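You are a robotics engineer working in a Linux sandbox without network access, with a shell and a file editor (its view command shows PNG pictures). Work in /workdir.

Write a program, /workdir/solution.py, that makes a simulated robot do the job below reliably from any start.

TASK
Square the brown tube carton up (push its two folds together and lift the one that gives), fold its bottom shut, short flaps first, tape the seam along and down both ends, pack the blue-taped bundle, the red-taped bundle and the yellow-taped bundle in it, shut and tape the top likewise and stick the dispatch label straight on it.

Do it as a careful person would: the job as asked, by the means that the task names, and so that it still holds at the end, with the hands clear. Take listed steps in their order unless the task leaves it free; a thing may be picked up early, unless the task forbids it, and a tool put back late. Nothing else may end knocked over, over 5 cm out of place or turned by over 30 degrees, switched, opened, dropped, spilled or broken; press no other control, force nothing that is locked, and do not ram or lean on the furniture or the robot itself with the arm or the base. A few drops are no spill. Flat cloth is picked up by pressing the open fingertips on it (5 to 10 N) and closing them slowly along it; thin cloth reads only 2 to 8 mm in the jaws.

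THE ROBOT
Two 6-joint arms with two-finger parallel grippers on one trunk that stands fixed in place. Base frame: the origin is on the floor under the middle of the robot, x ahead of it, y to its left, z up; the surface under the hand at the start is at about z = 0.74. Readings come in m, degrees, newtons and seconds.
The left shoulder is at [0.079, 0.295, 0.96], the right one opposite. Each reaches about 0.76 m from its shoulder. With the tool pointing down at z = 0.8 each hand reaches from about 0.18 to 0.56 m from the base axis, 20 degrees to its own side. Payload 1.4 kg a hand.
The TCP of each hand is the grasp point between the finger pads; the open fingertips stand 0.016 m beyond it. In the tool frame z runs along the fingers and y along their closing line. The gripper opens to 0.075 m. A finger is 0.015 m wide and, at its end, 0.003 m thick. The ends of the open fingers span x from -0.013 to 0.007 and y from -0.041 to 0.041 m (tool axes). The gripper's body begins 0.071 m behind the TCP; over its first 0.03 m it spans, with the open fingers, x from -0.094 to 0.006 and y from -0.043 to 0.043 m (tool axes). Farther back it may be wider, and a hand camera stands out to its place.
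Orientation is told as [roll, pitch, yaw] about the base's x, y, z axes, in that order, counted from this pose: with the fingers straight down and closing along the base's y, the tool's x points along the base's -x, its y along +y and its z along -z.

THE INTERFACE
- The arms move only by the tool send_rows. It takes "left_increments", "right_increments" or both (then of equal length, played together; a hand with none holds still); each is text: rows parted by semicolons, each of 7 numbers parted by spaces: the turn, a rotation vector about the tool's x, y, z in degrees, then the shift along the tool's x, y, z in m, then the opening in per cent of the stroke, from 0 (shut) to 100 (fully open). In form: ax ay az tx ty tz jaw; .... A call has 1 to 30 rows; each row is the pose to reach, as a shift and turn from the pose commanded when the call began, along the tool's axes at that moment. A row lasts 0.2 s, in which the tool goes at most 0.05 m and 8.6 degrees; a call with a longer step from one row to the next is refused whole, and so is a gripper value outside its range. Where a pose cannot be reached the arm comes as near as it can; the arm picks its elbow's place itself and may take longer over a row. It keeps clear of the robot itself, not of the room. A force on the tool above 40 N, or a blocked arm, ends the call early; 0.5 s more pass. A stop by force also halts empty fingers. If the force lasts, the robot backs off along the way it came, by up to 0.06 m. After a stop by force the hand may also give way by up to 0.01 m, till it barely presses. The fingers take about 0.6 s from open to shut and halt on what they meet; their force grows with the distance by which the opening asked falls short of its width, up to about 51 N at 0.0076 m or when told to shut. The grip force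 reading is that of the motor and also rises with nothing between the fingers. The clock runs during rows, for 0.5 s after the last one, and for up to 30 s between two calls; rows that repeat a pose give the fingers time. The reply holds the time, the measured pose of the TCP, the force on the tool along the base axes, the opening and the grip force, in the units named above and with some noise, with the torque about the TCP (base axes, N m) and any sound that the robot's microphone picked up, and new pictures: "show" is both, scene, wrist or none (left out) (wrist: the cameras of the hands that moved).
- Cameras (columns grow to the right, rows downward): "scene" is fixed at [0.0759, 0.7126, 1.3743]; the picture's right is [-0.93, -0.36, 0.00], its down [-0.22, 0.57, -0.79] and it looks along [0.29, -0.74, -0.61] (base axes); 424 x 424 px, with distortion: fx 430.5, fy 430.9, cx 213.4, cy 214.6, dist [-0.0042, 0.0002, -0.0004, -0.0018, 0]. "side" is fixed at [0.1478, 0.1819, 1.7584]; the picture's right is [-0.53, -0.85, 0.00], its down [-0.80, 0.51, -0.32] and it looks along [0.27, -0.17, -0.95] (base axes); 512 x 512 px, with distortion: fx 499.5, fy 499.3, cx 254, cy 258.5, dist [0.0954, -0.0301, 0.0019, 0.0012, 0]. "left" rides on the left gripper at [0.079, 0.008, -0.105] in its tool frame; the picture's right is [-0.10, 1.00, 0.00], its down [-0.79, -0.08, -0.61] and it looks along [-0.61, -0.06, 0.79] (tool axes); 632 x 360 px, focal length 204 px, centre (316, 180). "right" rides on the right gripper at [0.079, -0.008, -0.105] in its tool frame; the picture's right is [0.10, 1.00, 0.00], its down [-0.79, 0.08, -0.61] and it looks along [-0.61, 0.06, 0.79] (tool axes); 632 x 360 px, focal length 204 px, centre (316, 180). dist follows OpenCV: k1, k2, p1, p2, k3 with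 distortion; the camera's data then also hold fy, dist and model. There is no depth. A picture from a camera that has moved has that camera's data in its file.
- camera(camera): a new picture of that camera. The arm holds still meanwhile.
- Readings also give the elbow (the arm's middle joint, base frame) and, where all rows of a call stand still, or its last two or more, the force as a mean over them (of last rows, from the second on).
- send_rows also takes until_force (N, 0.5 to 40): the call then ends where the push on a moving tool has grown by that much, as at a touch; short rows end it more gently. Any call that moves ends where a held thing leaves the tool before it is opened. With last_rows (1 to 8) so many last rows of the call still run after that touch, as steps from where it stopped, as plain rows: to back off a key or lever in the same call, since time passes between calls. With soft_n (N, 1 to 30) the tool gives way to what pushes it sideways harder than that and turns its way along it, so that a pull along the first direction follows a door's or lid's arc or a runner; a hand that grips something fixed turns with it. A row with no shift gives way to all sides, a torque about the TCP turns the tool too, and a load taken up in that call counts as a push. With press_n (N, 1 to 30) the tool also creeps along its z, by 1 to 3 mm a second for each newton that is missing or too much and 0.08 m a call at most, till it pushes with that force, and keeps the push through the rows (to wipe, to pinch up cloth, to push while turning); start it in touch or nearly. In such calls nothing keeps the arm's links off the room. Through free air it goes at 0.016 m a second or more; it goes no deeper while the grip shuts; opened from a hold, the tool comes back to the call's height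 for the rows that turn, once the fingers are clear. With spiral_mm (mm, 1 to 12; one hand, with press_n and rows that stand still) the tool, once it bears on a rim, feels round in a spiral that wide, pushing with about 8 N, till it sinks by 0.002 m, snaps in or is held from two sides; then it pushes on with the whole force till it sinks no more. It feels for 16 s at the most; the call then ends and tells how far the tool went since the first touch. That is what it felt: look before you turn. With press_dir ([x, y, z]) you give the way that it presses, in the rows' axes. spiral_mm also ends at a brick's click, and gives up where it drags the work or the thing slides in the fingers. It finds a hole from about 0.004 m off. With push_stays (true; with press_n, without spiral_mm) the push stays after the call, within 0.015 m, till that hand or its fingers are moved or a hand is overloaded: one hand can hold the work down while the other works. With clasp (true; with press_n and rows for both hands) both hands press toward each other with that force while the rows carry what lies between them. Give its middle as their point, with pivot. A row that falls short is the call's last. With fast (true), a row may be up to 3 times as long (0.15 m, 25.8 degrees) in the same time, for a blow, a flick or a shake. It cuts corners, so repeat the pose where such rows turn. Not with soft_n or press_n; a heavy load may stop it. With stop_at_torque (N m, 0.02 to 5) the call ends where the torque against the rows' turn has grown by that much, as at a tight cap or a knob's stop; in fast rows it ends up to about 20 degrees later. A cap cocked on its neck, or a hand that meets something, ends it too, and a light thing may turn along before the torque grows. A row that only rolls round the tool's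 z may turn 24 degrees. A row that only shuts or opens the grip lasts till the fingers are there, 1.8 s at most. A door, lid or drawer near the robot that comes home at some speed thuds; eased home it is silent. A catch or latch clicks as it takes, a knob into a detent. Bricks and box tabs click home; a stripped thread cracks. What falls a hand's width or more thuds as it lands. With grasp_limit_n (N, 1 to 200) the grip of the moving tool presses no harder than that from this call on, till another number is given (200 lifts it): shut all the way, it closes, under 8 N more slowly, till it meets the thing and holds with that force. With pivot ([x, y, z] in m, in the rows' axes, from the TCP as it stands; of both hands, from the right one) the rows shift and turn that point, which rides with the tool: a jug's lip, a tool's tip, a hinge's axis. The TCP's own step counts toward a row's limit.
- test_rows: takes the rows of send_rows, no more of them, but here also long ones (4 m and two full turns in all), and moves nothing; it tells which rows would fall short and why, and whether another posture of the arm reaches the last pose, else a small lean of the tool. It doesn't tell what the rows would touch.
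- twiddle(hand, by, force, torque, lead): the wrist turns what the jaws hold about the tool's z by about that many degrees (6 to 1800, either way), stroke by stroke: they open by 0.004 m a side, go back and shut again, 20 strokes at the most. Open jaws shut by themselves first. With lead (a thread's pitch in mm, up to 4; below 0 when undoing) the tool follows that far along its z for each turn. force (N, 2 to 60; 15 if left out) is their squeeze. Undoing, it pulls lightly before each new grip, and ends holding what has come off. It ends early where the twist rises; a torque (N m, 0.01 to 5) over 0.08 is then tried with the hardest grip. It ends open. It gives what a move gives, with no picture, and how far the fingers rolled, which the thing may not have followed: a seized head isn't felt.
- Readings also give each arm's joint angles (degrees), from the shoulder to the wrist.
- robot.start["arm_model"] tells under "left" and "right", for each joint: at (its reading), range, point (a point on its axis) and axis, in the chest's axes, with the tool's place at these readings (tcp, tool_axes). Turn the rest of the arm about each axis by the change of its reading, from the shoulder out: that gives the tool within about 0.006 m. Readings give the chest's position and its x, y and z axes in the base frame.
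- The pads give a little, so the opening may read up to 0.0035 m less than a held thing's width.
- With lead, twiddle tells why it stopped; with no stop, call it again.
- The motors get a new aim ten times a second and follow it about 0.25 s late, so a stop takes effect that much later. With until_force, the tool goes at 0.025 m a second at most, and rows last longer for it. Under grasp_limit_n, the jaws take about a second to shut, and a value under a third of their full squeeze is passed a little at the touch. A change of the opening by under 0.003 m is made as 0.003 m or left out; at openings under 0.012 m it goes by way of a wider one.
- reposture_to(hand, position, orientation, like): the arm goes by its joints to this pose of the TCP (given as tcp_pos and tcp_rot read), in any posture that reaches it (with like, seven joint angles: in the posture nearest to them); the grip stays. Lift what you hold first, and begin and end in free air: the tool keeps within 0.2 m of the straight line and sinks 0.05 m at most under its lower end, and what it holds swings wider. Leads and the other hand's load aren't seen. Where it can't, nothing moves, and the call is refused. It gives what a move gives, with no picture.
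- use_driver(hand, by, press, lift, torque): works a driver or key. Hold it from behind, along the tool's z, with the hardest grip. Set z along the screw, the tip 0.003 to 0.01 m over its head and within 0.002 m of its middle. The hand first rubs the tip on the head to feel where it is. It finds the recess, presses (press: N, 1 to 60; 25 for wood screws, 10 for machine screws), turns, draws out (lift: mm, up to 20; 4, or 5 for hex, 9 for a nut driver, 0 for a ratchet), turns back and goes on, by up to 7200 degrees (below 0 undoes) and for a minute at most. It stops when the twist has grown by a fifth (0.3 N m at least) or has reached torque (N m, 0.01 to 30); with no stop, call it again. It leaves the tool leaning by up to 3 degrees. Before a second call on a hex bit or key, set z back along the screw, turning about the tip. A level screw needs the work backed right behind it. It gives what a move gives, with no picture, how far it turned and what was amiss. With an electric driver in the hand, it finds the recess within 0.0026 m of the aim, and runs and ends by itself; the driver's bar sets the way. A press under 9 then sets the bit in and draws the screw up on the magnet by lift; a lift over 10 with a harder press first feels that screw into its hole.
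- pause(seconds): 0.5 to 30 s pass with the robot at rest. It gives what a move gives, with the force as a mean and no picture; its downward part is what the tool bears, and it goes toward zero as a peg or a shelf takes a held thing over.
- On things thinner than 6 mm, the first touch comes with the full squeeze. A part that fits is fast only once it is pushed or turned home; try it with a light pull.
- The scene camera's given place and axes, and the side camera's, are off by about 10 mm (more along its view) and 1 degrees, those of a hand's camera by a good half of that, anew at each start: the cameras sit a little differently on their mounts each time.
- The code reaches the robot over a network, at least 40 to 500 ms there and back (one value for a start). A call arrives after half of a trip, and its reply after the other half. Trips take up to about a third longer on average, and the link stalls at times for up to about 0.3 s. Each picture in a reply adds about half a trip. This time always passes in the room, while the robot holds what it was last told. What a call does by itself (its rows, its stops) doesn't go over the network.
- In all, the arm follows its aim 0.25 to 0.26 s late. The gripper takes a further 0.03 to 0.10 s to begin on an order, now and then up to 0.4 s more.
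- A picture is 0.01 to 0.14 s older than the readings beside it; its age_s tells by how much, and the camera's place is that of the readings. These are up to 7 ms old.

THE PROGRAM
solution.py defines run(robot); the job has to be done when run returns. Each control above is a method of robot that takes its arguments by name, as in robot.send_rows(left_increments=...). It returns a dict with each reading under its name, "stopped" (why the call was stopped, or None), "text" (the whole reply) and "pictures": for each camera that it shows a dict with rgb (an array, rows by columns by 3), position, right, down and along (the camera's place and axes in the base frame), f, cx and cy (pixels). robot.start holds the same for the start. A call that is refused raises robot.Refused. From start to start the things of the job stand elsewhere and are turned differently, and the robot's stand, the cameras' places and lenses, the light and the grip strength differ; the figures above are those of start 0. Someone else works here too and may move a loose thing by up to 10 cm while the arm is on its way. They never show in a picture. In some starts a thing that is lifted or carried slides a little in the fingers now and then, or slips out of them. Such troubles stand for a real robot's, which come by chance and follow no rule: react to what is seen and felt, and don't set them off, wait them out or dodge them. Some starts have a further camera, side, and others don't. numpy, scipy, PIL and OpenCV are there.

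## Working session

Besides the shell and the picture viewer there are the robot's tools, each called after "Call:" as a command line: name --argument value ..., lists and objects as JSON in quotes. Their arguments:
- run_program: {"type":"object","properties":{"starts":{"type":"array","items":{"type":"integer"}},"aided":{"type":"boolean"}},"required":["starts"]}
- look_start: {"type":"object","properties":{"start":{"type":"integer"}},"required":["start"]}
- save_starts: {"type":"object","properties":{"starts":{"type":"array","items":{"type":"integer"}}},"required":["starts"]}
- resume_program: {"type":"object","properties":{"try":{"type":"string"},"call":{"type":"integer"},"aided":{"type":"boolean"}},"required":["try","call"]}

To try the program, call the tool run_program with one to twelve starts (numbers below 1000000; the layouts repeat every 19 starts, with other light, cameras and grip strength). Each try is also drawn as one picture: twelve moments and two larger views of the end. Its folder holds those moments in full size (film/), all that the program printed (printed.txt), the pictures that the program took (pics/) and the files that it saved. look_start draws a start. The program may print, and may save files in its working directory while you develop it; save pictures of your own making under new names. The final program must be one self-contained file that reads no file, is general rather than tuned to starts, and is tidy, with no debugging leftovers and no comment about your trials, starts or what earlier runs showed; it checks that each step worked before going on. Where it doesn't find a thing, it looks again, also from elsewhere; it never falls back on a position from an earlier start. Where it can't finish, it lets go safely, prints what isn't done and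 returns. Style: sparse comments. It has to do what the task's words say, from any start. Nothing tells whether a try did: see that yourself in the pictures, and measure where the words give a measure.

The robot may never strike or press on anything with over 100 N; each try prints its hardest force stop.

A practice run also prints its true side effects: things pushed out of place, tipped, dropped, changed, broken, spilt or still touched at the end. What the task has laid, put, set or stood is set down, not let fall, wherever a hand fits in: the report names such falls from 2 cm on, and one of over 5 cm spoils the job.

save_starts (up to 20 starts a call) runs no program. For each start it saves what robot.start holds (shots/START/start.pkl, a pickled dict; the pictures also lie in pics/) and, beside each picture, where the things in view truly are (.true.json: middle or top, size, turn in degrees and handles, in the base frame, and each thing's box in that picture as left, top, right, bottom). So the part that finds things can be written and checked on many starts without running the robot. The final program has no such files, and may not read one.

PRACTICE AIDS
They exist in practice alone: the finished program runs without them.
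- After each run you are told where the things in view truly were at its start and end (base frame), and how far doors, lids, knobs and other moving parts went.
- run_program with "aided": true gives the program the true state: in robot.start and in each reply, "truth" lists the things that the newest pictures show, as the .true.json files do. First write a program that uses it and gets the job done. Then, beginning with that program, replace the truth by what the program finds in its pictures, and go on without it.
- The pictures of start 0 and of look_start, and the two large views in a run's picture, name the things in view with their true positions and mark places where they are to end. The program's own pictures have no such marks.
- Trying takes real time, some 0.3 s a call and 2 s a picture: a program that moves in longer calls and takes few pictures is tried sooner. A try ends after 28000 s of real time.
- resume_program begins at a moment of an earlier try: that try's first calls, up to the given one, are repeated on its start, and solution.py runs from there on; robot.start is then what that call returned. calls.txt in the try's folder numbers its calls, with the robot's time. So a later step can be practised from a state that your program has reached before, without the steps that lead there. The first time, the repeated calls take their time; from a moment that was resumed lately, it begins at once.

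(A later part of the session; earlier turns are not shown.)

```bash
cd /workdir && cat src/65_planning.py
```

```text
# ---------------------------------------------------------------- planning

EITHER = (-1, 0, 1, 0)


def plan(**ranges):
    """Marks a method that works a motion out, and rates its ease, for values within these ranges."""
    def mark(method):
        method.ranges = ranges
        return method
    return mark


def sign(value):
    return np.where(value < 0, -1.0, 1.0)


class Planner(Eyes):
    def __init__(self, robot):
        super().__init__(robot)
        self.grips, self.homes, self.moves, self.confirmed, self.located = {}, {}, 0, None, None

    def best(self, method, *given, **ranges):
        return self.suited(method, *given, search(lambda c: [method(*given, c).ease], effort=2, **{**method.ranges, **ranges}))

    def suited(self, method, *given):
        motion = method(*given)
        motion.c, motion.ease = given[-1], np.min(motion.ease)
        return motion

    def best_spot(self, uses, **ranges):
        """The spot that suits all its uses, each a planning method with its arguments. Gives the spot and its ease.

        Each spot tries several variants of each use; those that did well at good spots are bred on."""
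        rng, stock, variants = np.random.default_rng(3), {}, 8

        def rated(spots):
            for k, (method, *given) in enumerate(uses(spot(*np.repeat(spots, variants, 0).T))):
                low, wished, high, _, named = spans(method.ranges)
                size = (len(spots) * variants, len(low))
                parents = rng.choice(stock.get(k, [wished]), size[0]) + rng.normal(size=size) * (high - low) * rng.choice((0, 0.04, 0.12), size)
                trials = np.where(rng.random(size) < (0.08 if stock else 0.7), rng.uniform(low, high, size), np.clip(parents, low, high))
                ease = method(*given, named(trials.T)).ease.reshape(-1, variants)
                yield np.column_stack([ease.max(1), trials.reshape(*ease.shape, -1)[np.arange(len(ease)), ease.argmax(1)]])

        def score(c):
            fittest = [np.vstack(parts) for parts in zip(*map(rated, np.array_split(vec(c.x, c.y, c.yaw), len(c.x) // 60)))]
            eases = [trials[:, 0] for trials in fittest]
            good = np.argsort(-np.minimum(eases, 15).sum(0))[:len(c.x) // 4]
            stock.update({k: trials[good, 1:] for k, trials in enumerate(fittest)})
            return eases

        c = search(score, effort=2, **ranges)
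        return spot(c.x, c.y, c.yaw), c.ease

    def well_placed(self, uses, enough, moving, move, *given, **ranges):
        """Tells whether the carton's spot suits some uses; if there is a clearly better one, moves it there instead."""
        carton = self.carton
        ease = min(self.best(*use).ease for use in uses(carton))
        if ease < max(enough - 4 * self.moves, -6):
            goal, better = self.best_spot(lambda at: [*uses(carton.but(at=at)), (moving, carton, *given, at)], **ranges)
            if better > ease + 4 and (np.array(carton.at.gap(goal)) > (0.012, 3)).any():
                self.moves += 1
                move(*given, goal)
                return False
        self.moves = 0
        return True

    def room(self, box, without=()):
        """The ease for a thing that fills this box."""
        points = box.points((7, 5, 3))
        gaps = [np.minimum(other.distance(points).min(-1), box.distance(other.points()).min(-1)) for other in self.obstacles("carton", *without)]
        return least(*[8 + 1000 * gap for gap in gaps])

    def support(self, box):
        """How far inside the edge of table and bench a box stands."""
        cells = np.round((box.points((5, 3, 1)) - PLAN[0, 0]) / CELL).astype(int)
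        return least(1000 * self.footing[tuple(np.clip(cells[..., k], 0, PLAN.shape[k] - 1) for k in range(2))].min(-1))

    # ------------------------------------------------------------ keeping track of things

    def place(self, carton):
        self.carton = carton
        self.boxes["carton"] = carton.boxes()

    def fit(self, guess, views, doubt, reaches):
        def carton(v):
            return guess.but(at=spot(*v[:3]), corner=v[3], flaps=v[4:])

        values = np.array([*guess.at.p[:2], guess.at.yaw, guess.corner, *guess.flaps])
        fit = adjust(lambda v: carton(v).shapes(), values, np.multiply((0.01, 0.01, 3, 3, 4, 4, 4, 4), doubt), views, reaches, finest=0.0016)
        fit.carton = carton(fit.values)
        return fit

    def inspect(self, hands, doubt=1, enough=0.6):
        """Corrects the carton's place and shape from where the cameras are now. Tells whether they show it about as expected."""
        fit = self.fit(self.carton, self.shoot(*hands, *self.fixed), doubt, (20, 10, 5, 3))
        if fit.share > enough:
            self.place(fit.carton)
        return fit.share > enough

    def review(self, hands, *others):
        """Sees what has become of the carton: what was expected, or else one of the others."""
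        if not self.inspect(hands, 2):
            self.locate(self.carton, *others)

    def locate(self, *guesses):
        """Looks for the carton with the hands clear, wherever near its guessed places it may be."""
        guesses = guesses or [self.carton]
        for attempt in range(3):
            views = []
            for hand in HANDS:
                target = guesses[0].frame @ vec(0, 0, -DEPTH / 2)
                if self.peer(hand, target, slope=(20, 55 - 12 * attempt, 80), distance=(0.25, 0.36, 0.6), avoid=self.wary(0.06)):
                    views += self.shoot(hand)
            views += self.shoot(*self.fixed)
            fits = [self.fit(guess, views, 3, (24, 12, 6, 3)) for guess in guesses]
            if max(fit.share for fit in fits) < 0.75:
                shifts = np.arange(-0.15, 0.16, 0.03)
                trials = [guess.but(at=guess.at.moved(x, y).turned(rz(turn)))
                          for guess in guesses for x in shifts for y in shifts for turn in (-40, -20, 0, 20, 40)]
                trials.sort(key=lambda trial: -overlap(views, *trial.shapes()[0]))
                fits += [self.fit(trial, views, 4, (30, 20, 12, 6, 3)) for trial in trials[:5]]
            fit = max(fits, key=lambda fit: fit.share * fit.matched)
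            if fit.share > 0.65 - 0.04 * attempt:
                self.located = fit.carton
                return self.place(fit.carton)
        raise Trouble("the carton cannot be made out")

    def wary(self, margin):
        points = np.vstack([box.points() for box in self.boxes["carton"]])
        return [Box(Pose(), points.min(0) - margin, points.max(0) + margin)]

    def check(self, thing, *hands):
        """Corrects a thing's place from where the cameras are now; if it has gone, finds it anew and says so."""
        at, views = self.at[thing.name], self.shoot(*hands, *self.fixed, screens=self.boxes["carton"])
        fit = adjust(lambda v: thing.shapes(spot(*v)), (*at.p[:2], at.yaw), (0.008, 0.008, 3), views, (14, 7, 4, 3))
        if fit.share > thing.share and fit.matched > 15:
            self.note(thing, fit.values)
            return at.gap(self.at[thing.name])[0] < 0.015
        if at is self.confirmed:
            return True
        self.look_for(thing)
        self.confirmed = self.at[thing.name] if at.gap(self.at[thing.name])[0] < 0.01 else None
        return False

    def look_for(self, thing):
        near, views, screens = self.at[thing.name].p, [], self.boxes["carton"]
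        for hand in sorted(HANDS, key=lambda hand: norm(ROOT[hand] - near)) * 2:
            if self.peer(hand, near, slope=(35, 50 if views else 70, 89), distance=(0.22, 0.33, 0.6), avoid=[LOW_DOWN]):
                more = self.shoot(hand, *self.fixed, screens=screens)
                views += more
                for some in (more, more[:1], views):
                    place = self.spy(thing, some, near)
                    if place is not None:
                        return self.note(thing, place)
        for more in self.sweep(screens):
            views += more
            place = self.spy(thing, views)
            if place is not None:
                return self.note(thing, place)
        raise Trouble("the %s is nowhere to be seen" % thing.name)

    # ------------------------------------------------------------ getting there and away

    def rest(self, *hands):
        for hand in hands or HANDS:
            if self.aimed(hand).gap(REST[hand])[0] > 0.01:
                self.go(hand, REST[hand])

    def stand_by(self, motion):
        """Takes the hands to where a motion begins, and a hand that it does not use out of the way."""
        if motion.ease < -7:
            raise Trouble("there is no room for the arms")
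        for hand in set(HANDS) - set(motion.ready):
            self.rest(hand)
        for hand, (pose, jaw) in motion.ready.items():
            jaw = self.jaw[hand] if self.load[hand][0] else jaw
            self.grip(hand, jaw)
            if not jaw and not self.load[hand][0] and self.width(hand) > 0.0015:
                raise Trouble("the fingers have caught on something")
            if self.stance(hand, pose, jaw, self.held[hand]).apart(self.stance(OTHER[hand])) < min(motion.ease, 30) - 2:
                self.rest(OTHER[hand])
            self.go(hand, pose)

    def prepare(self, method, *given, **ranges):
        """Plans a motion at the carton, goes to its beginning, and suits it to what is seen from there."""
        motion = self.best(method, self.carton, *given, **ranges)
        self.stand_by(motion)
        expected = self.carton
        if not self.inspect(motion.ready, 1, 0.35 if expected is self.located else 0.5) or expected.at.gap(self.carton.at)[0] > 0.02:
            raise Trouble("the carton is not where it was")
        return self.suited(method, self.carton, *given, motion.c)

    def withdraw(self):
        """Lets go of the carton and draws the hands back from whatever they touch."""
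        for hand in HANDS:
            self.settle(hand)
            if min(self.stance(hand).gap(box) for box in [TABLE_TOP, *self.obstacles("trunk")]) > 20:
                continue
            if 0.001 < self.width(hand) < 0.008:
                self.grip(hand, 40)
            tool, other = self.tool(hand), self.stance(OTHER[hand])
            away = lambda c: tool.along(z=-c.back).moved(z=c.up)

            def score(c):
                arm = self.stance(hand, away(c), self.jaw[hand], self.held[hand])
                return [self.ease(arm, beside=other, avoid=[TABLE_TOP, *self.boxes.get("carton", ())])]

            try:
                self.move(0.06, **{hand: away(search(score, back=(0, 0.05, 0.09), up=(0, 0.02, 0.12)))})
            except Trouble:
                pass

    # ------------------------------------------------------------ carrying things

    def holds(self, thing):
        return self.width(thing.hand) > thing.widths[0]

    def grasp(self, thing, method, *given, **ranges):
        """Closes the fingers on a thing on the table."""
        hand = thing.hand
        for _ in range(5):
            motion = self.best(method, self.at[thing.name], *given, **ranges)
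            self.stand_by(motion)
            if not self.check(thing, hand):
                continue
            self.homes.setdefault(thing.name, self.at[thing.name])
            pose = self.at[thing.name] @ motion.grip
            self.move(0.08, **{hand: [pose.moved(z=0.04), pose.moved(z=0.01)]})
            self.exact(0.002, **{hand: pose})
            if self.tool(hand).gap(pose)[0] < thing.leeway:
                self.grip(hand, 0, thing.squeeze)
            if self.holds(thing) and self.width(hand) < thing.widths[1]:
                self.grips[thing.name] = motion.grip
                self.hold(hand, motion.grip, thing.balls, thing.weight)
                del self.boxes[thing.name]
                return motion
            self.grip(hand, thing.jaw)
            self.move(0.1, **{hand: pose.moved(z=0.06)})
            self.look_for(thing)
        raise Trouble("the %s cannot be taken hold of" % thing.name)

    def lift(self, thing, method, *given, **ranges):
        grip = self.grasp(thing, method, *given, **ranges).grip
        self.move(0.06, **{thing.hand: (self.at[thing.name] @ grip).moved(z=0.025)})
        self.check_grip(thing)

    def views_of_load(self, hand, *cameras):
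        balls, self.held[hand] = self.held[hand], NOTHING
        views = self.shoot(*cameras)
        self.held[hand] = balls
        return views

    def check_grip(self, thing):
        """Sees how a carried thing has slid between the pads. A little is allowed for; after more it has to be taken anew."""
        views, tool, meant = self.views_of_load(thing.hand, thing.hand), self.tool(thing.hand), self.grips[thing.name]
        if not self.holds(thing):
            raise Trouble("the %s has slipped out" % thing.name)
        fits = [adjust(lambda v: thing.shapes(tool @ nudge(v) @ meant.inv()), (0, 0, down, 0, tilt, 0), (0.006, 0.002, 0.005, 1.5, 4, 1), views, (24, 12, 6, 3))
                for down, tilt in ((0, 0), (0.012, 0), (0.026, 0), (0, -12), (0, 12))]
        fit = max(fits, key=lambda fit: fit.share * (1.25 if fit is fits[0] else 1))
        if fit.share > 0.4 and fit.matched > 15:
            self.grips[thing.name] = meant @ nudge(fit.values * (1, 0, 1, 0, 1, 0)).inv()
            self.hold(thing.hand, self.grips[thing.name], thing.balls, thing.weight)
            if norm(fit.values[:3]) > 0.012 or abs(fit.values[4]) > 7:
                raise Trouble("the %s has slid in the fingers" % thing.name)
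        return fit

    def set_down(self, thing, pose, jaw):
        """Lowers a thing from just above its place, and lets go."""
        self.move(0.05, **{thing.hand: pose.moved(z=0.006)})
        self.hold(thing.hand)
        self.move(0.05, **{thing.hand: pose})
        self.grip(thing.hand, jaw)
        del self.grips[thing.name]

    def lay(self, thing, goal):
        pose = goal @ self.grips[thing.name]
        if self.aimed(thing.hand).gap(pose)[0] > 0.035:
            self.go(thing.hand, pose.moved(z=0.03))
        self.set_down(thing, pose, thing.jaw)
        self.note(thing, (*goal.p[:2], goal.yaw))
        self.move(0.1, **{thing.hand: pose.moved(z=0.06)})
        self.check(thing, thing.hand)

    def free_hands(self):
        """Lays a carried thing back where it was, or finds it where it has fallen."""
        lost = {}
        for thing in (GUN, *BUNDLES):
            if thing.name in self.grips and not self.holds(thing):
                lost[thing.name] = self.tool(thing.hand) @ self.grips.pop(thing.name).inv()
                self.note(thing, (*lost[thing.name].p[:2], lost[thing.name].yaw))
                self.hold(thing.hand)
        self.withdraw()
        for thing in (GUN, *BUNDLES):
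            if thing.name in self.grips:
                self.lay(thing, self.at[thing.name])
            elif thing.name in lost:
                self.look_for(thing)

    def guesses(self):
        carton = self.carton
        if isinstance(carton, Lying):
            return [carton] + [carton.but(corner=corner) for corner in (88, 45, 20, 4) if not carton.sealed]
        return [carton] + [carton.but(flaps=flaps) for flaps in FLAP_STAGES]

    def persist(self, done, advance, patience=6):
        """Takes step after step, looking afresh after any trouble, until the result is there."""
        troubles = []
        while len(troubles) < patience:
            try:
                if troubles:
                    self.free_hands()
                    self.locate(*self.guesses())
                for _ in range(14):
                    if done():
                        return
                    advance()
                raise Trouble("the steps lead nowhere")
            except (Trouble, self.robot.Refused) as trouble:
                troubles.append(trouble)
        raise Trouble(troubles[-1])
```

```bash
cd /workdir && cat src/70_opening.py
```

```text
# ---------------------------------------------------------------- clearing the table

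WORK_PLACE = vec(0.38, -0.08, TABLE)


class Clearing(Planner):
    @plan(facing=EITHER, lean=(-10, 0, 55, 12))
    def taking(self, at, bundle, c):
        grip = with_point(TIP, vec(0, 0, 0.011), aim(90 * (1 - sign(c.facing)), c.lean))
        path = (at @ grip).moved(z=column(0.07, 0))
        ease = self.ease(self.stance("left", path, bundle.jaw), without=[bundle.name], avoid=self.boxes["carton"])
        return SimpleNamespace(ease=ease + 6, grip=grip, ready={"left": (path.listed()[0], bundle.jaw)})

    def parking(self, at, bundle, grip):
        """How well a place suits a bundle: for the hand, among the other things, and for being away from the work."""
        box, upright = bundle.boxes(at)[0], with_point(TIP, vec(0, 0, 0.011), aim(90 * (1 - sign(grip.R[1, 1]))))
        hands = [self.ease(self.stance("left", (at @ g).moved(z=column(0.07, 0)), bundle.jaw), without=[bundle.name]) for g in (grip, upright)]
        points = box.points((7, 2, 1))
        remote = np.minimum(norm(points - WORK_PLACE) - 0.53, FLAT.boxes(self.carton.at)[0].distance(points) - 0.16).min(-1)
        return 2 * least(*hands), 2 * least(self.room(box, [bundle.name]) - 30, self.support(box) - 15), 400 * np.minimum(remote, 0)

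    def parking_place(self, bundle, grip):
        """A better place for a bundle, or None."""
        c = search(lambda c: self.parking(spot(c.x, c.y, c.yaw), bundle, grip), 12, 2,
                   x=(0.2, 0.42, 0.6, 2), y=(0.1, 0.7, 0.75, 2), yaw=(-180, 0, 180, 0))
        goal = spot(c.x, c.y, c.yaw)
        (hand, _, remote), (*fits, better) = self.parking(self.at[bundle.name], bundle, grip), self.parking(goal, bundle, grip)
        return goal if min(fits) > 0 and (better > remote + 10 or hand < 20) else None

    def park(self, bundle):
        motion = self.best(self.taking, self.at[bundle.name], bundle)
        goal = self.parking_place(bundle, motion.grip)
        if goal:
            self.lift(bundle, self.taking, bundle, facing=motion.c.facing)
            self.lay(bundle, goal)

    def clear_table(self):
        self.place(Lying(self.at["carton"], 2))
        waiting = sorted(BUNDLES, key=lambda bundle: norm(self.at[bundle.name].p - self.carton.at.p))

        def park_next():
            self.park(waiting[-1])
            waiting.pop()

        self.persist(lambda: not waiting, park_next, 8)


# ---------------------------------------------------------------- squaring the carton up

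FOLD, HINGE, FLAP_EDGE, FORK = vec(-0.123, 0, 0.002), vec(0.12, 0, 0.003), 0.1305, 60


def toward(at, x=0.0, y=0.0, z=0.0):
    return act(at.R, vec(x, y, z))


def on_wall(at, angle, radius, out=0.0, along=0.0):
    """A place on the rising wall of the lying carton."""
    return at @ (HINGE + vec(radius * cos(angle) + out * sin(angle), along, radius * sin(angle) - out * cos(angle)))


def pinch(flap, along, radius, facing, lean):
    return with_point(TIP, flap @ vec(0, along, radius), flap.R @ aim(90 * facing, lean))


class Opening(Clearing):
    cracked, pin_height, right_error, packed = False, 0.0055, 0.0, ()

    @plan(left_along=(-0.04, 0, 0.04, 1), left_yaw=(-150, -45, 60, 1), left_lean=(0, 15, 45),
          right_along=(-0.04, 0, 0.04, 1), right_yaw=(-60, 45, 150, 1), right_lean=(0, 15, 45))
    def sliding(self, carton, goal, c):
        lying = isinstance(carton, Lying)
        places = ((-0.085, 0.008), (0.105, 0.011)) if lying else ((0.09, carton.height + 0.002), (-0.09, carton.height + 0.002))
        turns = aim(c.left_yaw - carton.at.yaw, c.left_lean), aim(c.right_yaw - carton.at.yaw, c.right_lean)
        tips = {hand: carton.at.blend(goal, column(0, 0.25, 0.5, 0.75, 1)) @ with_point(TIP, vec(x, along, z), R)
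                for hand, (x, z), along, R in zip(HANDS, places, (c.left_along, c.right_along), turns)}
        on_way, clear = carton.at.blend(goal, column(0.25, 0.5, 0.75, 1)), 0.04 + lying * WIDTH * sin(carton.corner)
        ease = least(self.ease(*[self.stance(hand, tips[hand].moved(z=column(clear, 0, 0, 0, 0))) for hand in HANDS]),
                     15 * lying + self.room(FLAT.boxes(on_way)[0] if lying else carton.but(at=on_way).bulk()),
                     15 + self.support(Box(on_way, (-0.12, -0.07, 0), (0.12, 0.07, 0))))
        return SimpleNamespace(ease=ease, tips=tips, clear=clear, ready={hand: (tips[hand].listed()[0].moved(z=clear), 0) for hand in HANDS})

    def slide(self, goal):
        """Both hands press on the flat or shut carton and draw it along."""
        m, before = self.prepare(self.sliding, goal), self.carton
        down, pull = (9.0, 4.0) if self.packed else (4.0, 2.2 if isinstance(before, Lying) else 1.4)
        ends = {hand: m.tips[hand].listed() for hand in HANDS}
        self.move(0.05, **{hand: [ends[hand][0].moved(z=0.005), pushing(hand, ends[hand][0], -down * UP)] for hand in HANDS})
        self.move(0.05, 15, **{hand: pushing(hand, m.tips[hand], pull * unit(ends[hand][-1].p - ends[hand][0].p) - down * UP) for hand in HANDS})
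        self.move(0.06, **{hand: [ends[hand][-1], ends[hand][-1].moved(z=m.clear + 0.01)] for hand in HANDS})
        self.place(before.but(at=goal))
        self.review(HANDS, before, *self.guesses())
        self.cracked &= self.carton.corner > 6

    @plan(end=EITHER, pin_at=(-0.07, 0.005, 0.01), pin_turn=(-36, 0, 36, 3), pin_tilt=(7, 9, 10), camera=EITHER, swing=(-42, 0, 42, 7), lean=(36, 44, 54))
    def cracking(self, carton, c):
        at, end, camera = carton.at, sign(c.end), sign(c.camera)
        R = at.R @ rx(-end * c.pin_tilt) @ aim(90 * end + c.pin_turn)
        pin = with_point(vec(0.007, 0, 0.016), at @ vec(c.pin_at, end * FLAP_EDGE, 0), R)
        out = toward(at, y=end)
        finger = TIP - vec(0, camera * 0.2 * STROKE, 0)
        R = at.R @ aim(180 + c.swing, c.lean, 90 * camera)
        angles = column(1, 3, 6, 10, 15, 20, 25, 30)
        lift = with_point(finger, on_wall(at, angles, 0.148, along=end * 0.103) - 0.002 * UP, R)
        inward = np.minimum(angles, 4)
        force = toward(at, -inward * cos(angles) - 2 * sin(angles), 0, 2 * cos(angles) - inward * sin(angles))
        beside = with_point(finger, on_wall(at, column(10, 5, 0, 0, 15, 30), column(0.18, 0.18, 0.18, 0.14, 0.14, 0.14), along=end * 0.103), R)
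        risen = carton.but(corner=30)
        left = self.stance("left", Pose(pin.p + out * column(0.015, 0.015, 0.015, -0.012, -0.012, -0.012)[..., None], pin.R))
        ease = least(self.ease(left, self.stance("right", beside, 40)), self.ease(left, touch=risen.boxes()) + 8,
                     self.room(Box(at, (-0.124, -0.131, 0), (0.284, 0.131, 0.1))), 15 + self.support(Box(at, (-0.12, -0.07, 0), (0.12, 0.07, 0))))
        start = with_point(finger, at @ vec(0.295, end * 0.103, 0.001), R)
        return SimpleNamespace(ease=ease, pin=pin, out=out, lift=lift, force=force, finger=finger, start=start,
                               ready={"left": (Pose(pin.p + 0.012 * out + 0.035 * UP, pin.R), 0), "right": (start.moved(z=0.03), 40)})

    def crack(self):
        """The left fingertip pins the rim of the lower flap, which stands out a little, while the right lifts the fold."""
        m = self.prepare(self.cracking)
        outside = Pose(m.pin.p + 0.01 * m.out, m.pin.R)
        higher = self.feel_table(left=outside, right=m.start)
        level, near = outside.moved(z=higher["left"] + self.pin_height), vec(0.004, 0.004, 0.0012)
        self.exact(near, left=level, right=m.start.moved(z=higher["right"] + 0.0035))
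        for inward in (0.007, 0.013, 0.019):
            self.exact(near, left=Pose(level.p - inward * m.out, level.R))
        pinned = Pose(self.tool("left").p - 0.003 * UP, m.pin.R)
        pushed = m.out * min(0.0, (pinned.p - m.pin.p) @ m.out + 0.004)
        self.move(0.04, left=pushing("left", pinned.moved(z=-0.002), -3 * UP - 0.3 * m.out))
        rim = self.tool("left").p[2] - outside.p[2] - higher["left"]
        self.pin_height += -0.0015 if rim > 0.005 else 0.0008
        if rim > 0.005:
            self.move(0.05, left=[pinned, m.ready["left"][0]])
            raise Trouble("the fingertip has missed the flap's rim")
        self.move(0.05, left=pushing("left", pinned, -11 * UP - 0.5 * m.out))
        for inward in (0.012, 0.024):
            self.exact(near, right=m.start.moved(*pushed + toward(self.carton.at, -inward, 0, higher["right"] + 0.0025)))
        self.move(0.03, right=pushing("right", m.lift.moved(*pushed + higher["right"] * UP), m.force, m.finger))
        self.move(0.05, left=[pinned, Pose(pinned.p + 0.015 * m.out + 0.012 * UP, pinned.R), m.ready["left"][0].moved(z=0.03)])
        at = self.carton.at.moved(*pushed)
        away = toward(at, 1)
        top = self.tool("right")
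        self.move(0.05, right=[Pose(top.p + 0.03 * away - 0.035 * UP, top.R), m.start.moved(z=0.012), m.start.moved(z=0.05)])
        self.place(self.carton.but(at=at, corner=6))
        self.cracked, self.right_error = True, higher["right"]
        self.review(HANDS)

    @plan(left_tilt=(-25, 0, 25), left_camera=EITHER, right_tilt=(-25, 0, 25), right_camera=EITHER, lean=(25, 30, 35))
    def squaring(self, carton, c):
        at, camera = carton.at, sign(c.right_camera)

        def left(angle, out=0.0):
            R = at.R @ rx(c.left_tilt) @ aim(0, np.interp(angle, (50, 100), (31, 58)), 90 * sign(c.left_camera))
            return with_point(TIP, at @ (FOLD - vec(out, 0, 0)), R)

        R, finger = at.R @ rx(c.right_tilt) @ aim(180, c.lean, 90 * camera), TIP - vec(0, camera * FORK * STROKE / 200, 0)

        def right(angle, out=0.0):
            deep = np.interp(angle, (60, 110), (0.013, 0.022))
            slope = np.maximum(angle, 90 - c.lean)
            fold = on_wall(at, angle, WIDTH, CARD / 2) + (0.002 + self.right_error) * UP
            return with_point(finger, fold + toward(at, out - deep * cos(slope), 0, -deep * sin(slope)), R)

        angles, outs = column(5, 30, 60, 90, 115), column(0.02, 0, 0, 0, 0)
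        backing = self.stance("left", left(angles, outs))
        ease = least(self.ease(backing, self.stance("right", right(angles, outs), FORK)), backing.gap(TRUNK[0]) - 15,
                     self.ease(self.stance("left", left(115).along(z=-0.08))), self.ease(self.stance("right", right(135), FORK)),
                     self.room(Box(at, (-0.124, -0.131, 0), (0.28, 0.131, 0.1))), self.room(Box(at, (-0.24, -0.131, 0.05), (0.2, 0.131, 0.167))))
        angle = np.maximum(carton.corner, 5)
        return SimpleNamespace(ease=ease, left=left, right=right, finger=finger,
                               ready={"left": (left(angle, 0.018).moved(z=0.03), 0), "right": (right(angle, 0.025).moved(z=0.03), FORK)})

    def square(self):
        """The hands push the two folds together while the right one, forked over its fold, rises; bent well past square, the tube stays so."""
        m = self.prepare(self.squaring)
        at, first = self.carton.at, max(self.carton.corner, 5)
        self.exact(0.002, left=m.left(first, 0.006).moved(z=0.006), right=m.right(first, 0.018))
        self.move(0.05, left=pushing("left", m.left(first, 0.006), -6 * UP))
        at = at.along(-0.006)
        m = self.squaring(self.carton.but(at=at), m.c)
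        angles = column(first, first, *np.arange(first, 90, 5), 90, 95, 100, 105, 110, 115, 118)
        push = np.interp(angles, (15, 30, 45, 60, 80, 90, 118), (12, 9.5, 7.5, 5, 3, 2.5, 1))
        push[:2] *= column(0.25, 0.65)
        right = m.right(angles)
        line = unit(at @ FOLD - right @ m.finger) * push[..., None] + UP * np.interp(angles, (80, 100, 118), (0.5, 0, -3))[..., None]
        backing = -line * vec(0.8, 0.8, 0) - UP * np.interp(angles, (30, 80), (6, 2))[..., None]
        lefts, rights = pushing("left", m.left(angles), backing).listed(), pushing("right", right, line, m.finger).listed()
        half, self.cracked = max(3, int((angles < 48).sum())), False
        try:
            self.move(0.04, left=lefts[:half], right=rights[:half])
            between = (self.tool("right") @ m.finger - self.tool("left") @ TIP) - (right.listed()[half - 1] @ m.finger - at @ FOLD)
            if between @ toward(at, 1) > 0.025:
                raise Trouble("the tube has stayed flat")
            self.move(0.04, left=lefts[half:], right=rights[half:])
        except Trouble:
            self.settle(*HANDS)
            reached = angles[norm(right.p - self.tool("right").p).argmin()]
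            self.move(0.05, right=[m.right(np.linspace(reached, first, 6), 0.008), m.right(first, 0.04), m.right(first, 0.04).moved(z=0.03)])
            raise
        self.move(0.04, right=pushing("right", m.right(118), -4 * UP))
        self.move(0.1, left=m.left(115).along(z=-0.08))
        self.place(self.carton.but(at=at, corner=122))
        self.rest("left")
        angles, down = column(122, 126, 130, 135, 135, 135, 125, 115, 105, 95), column(4, 4, 4, 4, 5, 5, 2.5, 2, 1.5, 0)
        self.move(0.05, right=[pushing("right", m.right(angles), toward(at, 0, 0, -down)), m.right(95, 0.03).moved(z=0.05)])
        self.place(self.carton.but(corner=88))
        self.review(HANDS, *self.guesses())

    def open_up(self):
        x, y, yaw = *self.carton.at.p[:2], self.carton.at.yaw
        begun = self.carton.corner > 15 or self.cracked

        def uses(carton):
            return [(self.squaring, carton)] + ([] if begun else [(self.cracking, carton), (self.grasping, carton.but(corner=88), "right")])

        if self.well_placed(uses, -6 if begun else 12, self.sliding, self.slide, x=(0.25, x, 0.6), y=(-0.25, y, 0.35), yaw=(yaw - 50, yaw, yaw + 50)):
            self.square() if begun else self.crack()

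    def square_up(self):
        self.persist(lambda: self.carton.corner > 68, self.open_up, 10)

    # ------------------------------------------------------------ standing it up

    def upper_pinch(self, carton, bend, c):
        return pinch(carton.flap(1, -bend), c.along, FLAP - 0.035, sign(c.facing), c.lean)

    @plan(facing=EITHER, lean=(-20, 25, 70, 2), along=(-0.06, 0, 0.06, 2), bend=(5, 15, 25), slant=(-1.5, 0, 1.5, 2))
    def grasping(self, carton, hand, c):
        first = self.upper_pinch(carton, c.bend, c)

        def astride(out):
            return with_point(TIP, carton.flap(1, 2) @ vec(0, c.along + c.slant * out, FLAP - 0.035 + out), first.R)

        arm = self.stance(hand, astride(column(0.05, 0)), 70)
        ease = least(self.ease(arm, touch=[carton.leaf(1, 2)]), 8 + self.ease(arm, avoid=[carton.leaf(k) for k in (0, 2, 3)]))
        return SimpleNamespace(ease=ease, first=first, astride=astride)

    @plan(**grasping.ranges, last=(70, 85, 90))
    def standing(self, carton, hand, goal, c):
        goal = goal.turned(rz(180.0 * (np.abs(wrap(goal.yaw - carton.at.yaw - 30)) > 90)))
        grasp = self.grasping(carton, hand, c)
        grip, half = carton.frame.inv() @ self.upper_pinch(carton, 0, c), CARD + WIDTH / 2 * sin(carton.corner)
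        foot, end = (carton.frame @ Pose((0, -half, -carton.height), rx(-90))), goal.along(y=-half)

        def tilted(foot, tilt):
            return foot @ Pose(R=rx(90 - tilt)) @ Pose((0, half, carton.height))

        share = column(*np.linspace(0, 1, 7))
        frames = tilted(foot.blend(end, share).moved(z=0.03), c.bend + share * (c.last - 5 - c.bend))
        tilts = c.last - 10 + column(0, 0.5, 1) * (100 - c.last)
        hinge = carton.frame.inv() @ carton.flap(1, 0)
        landing = tilted(end, tilts) @ hinge.turned(ry(-(tilts - np.minimum(tilts, c.last)))) @ (hinge.inv() @ grip)
        final = tilted(end, 90) @ hinge.turned(ry(c.last - 90)) @ (hinge.inv() @ grip)
        bulk = Box(frames, (-0.13, -half, -carton.height), (0.13, half, FLAP))
        ease = least(grasp.ease, self.ease(self.stance(hand, frames @ grip)), self.ease(self.stance(hand, landing)), self.room(bulk),
                     25 + self.support(Carton(goal).bulk()), self.ease(self.stance(hand, final.along(z=-0.05), 50)))
        return SimpleNamespace(ease=ease, grasp=grasp, carry=frames @ grip, landing=landing, final=final, ready={hand: (grasp.astride(0.05), 70)})

    def stand(self, hand, goal):
        """Pinches the upper flap, swings the carton upright just clear of the table, and sets it down."""
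        m = self.prepare(self.standing, hand, goal)
        lying = self.carton
        self.move(0.05, **{hand: [m.grasp.astride(0.05), m.grasp.astride(0)]})
        self.move(0.05, jaw={hand: 0}, **{hand: [m.grasp.first] * 3})
        if not 0.001 < self.width(hand) < 0.006:
            self.grip(hand, 60)
            raise Trouble("the flap is not in the fingers")
        upright = Carton(goal, min(lying.corner, 90), OPEN, lying.sealed)
        try:
            self.move(0.08, 25, **{hand: pushing(hand, m.carry, UP)})
            self.move(0.05, **{hand: m.landing})
            self.grip(hand, 50)
            self.move(0.06, **{hand: m.final.along(z=-0.05)})
        except Trouble:
            self.withdraw()
        self.place(upright)
        self.review([hand], lying)
```

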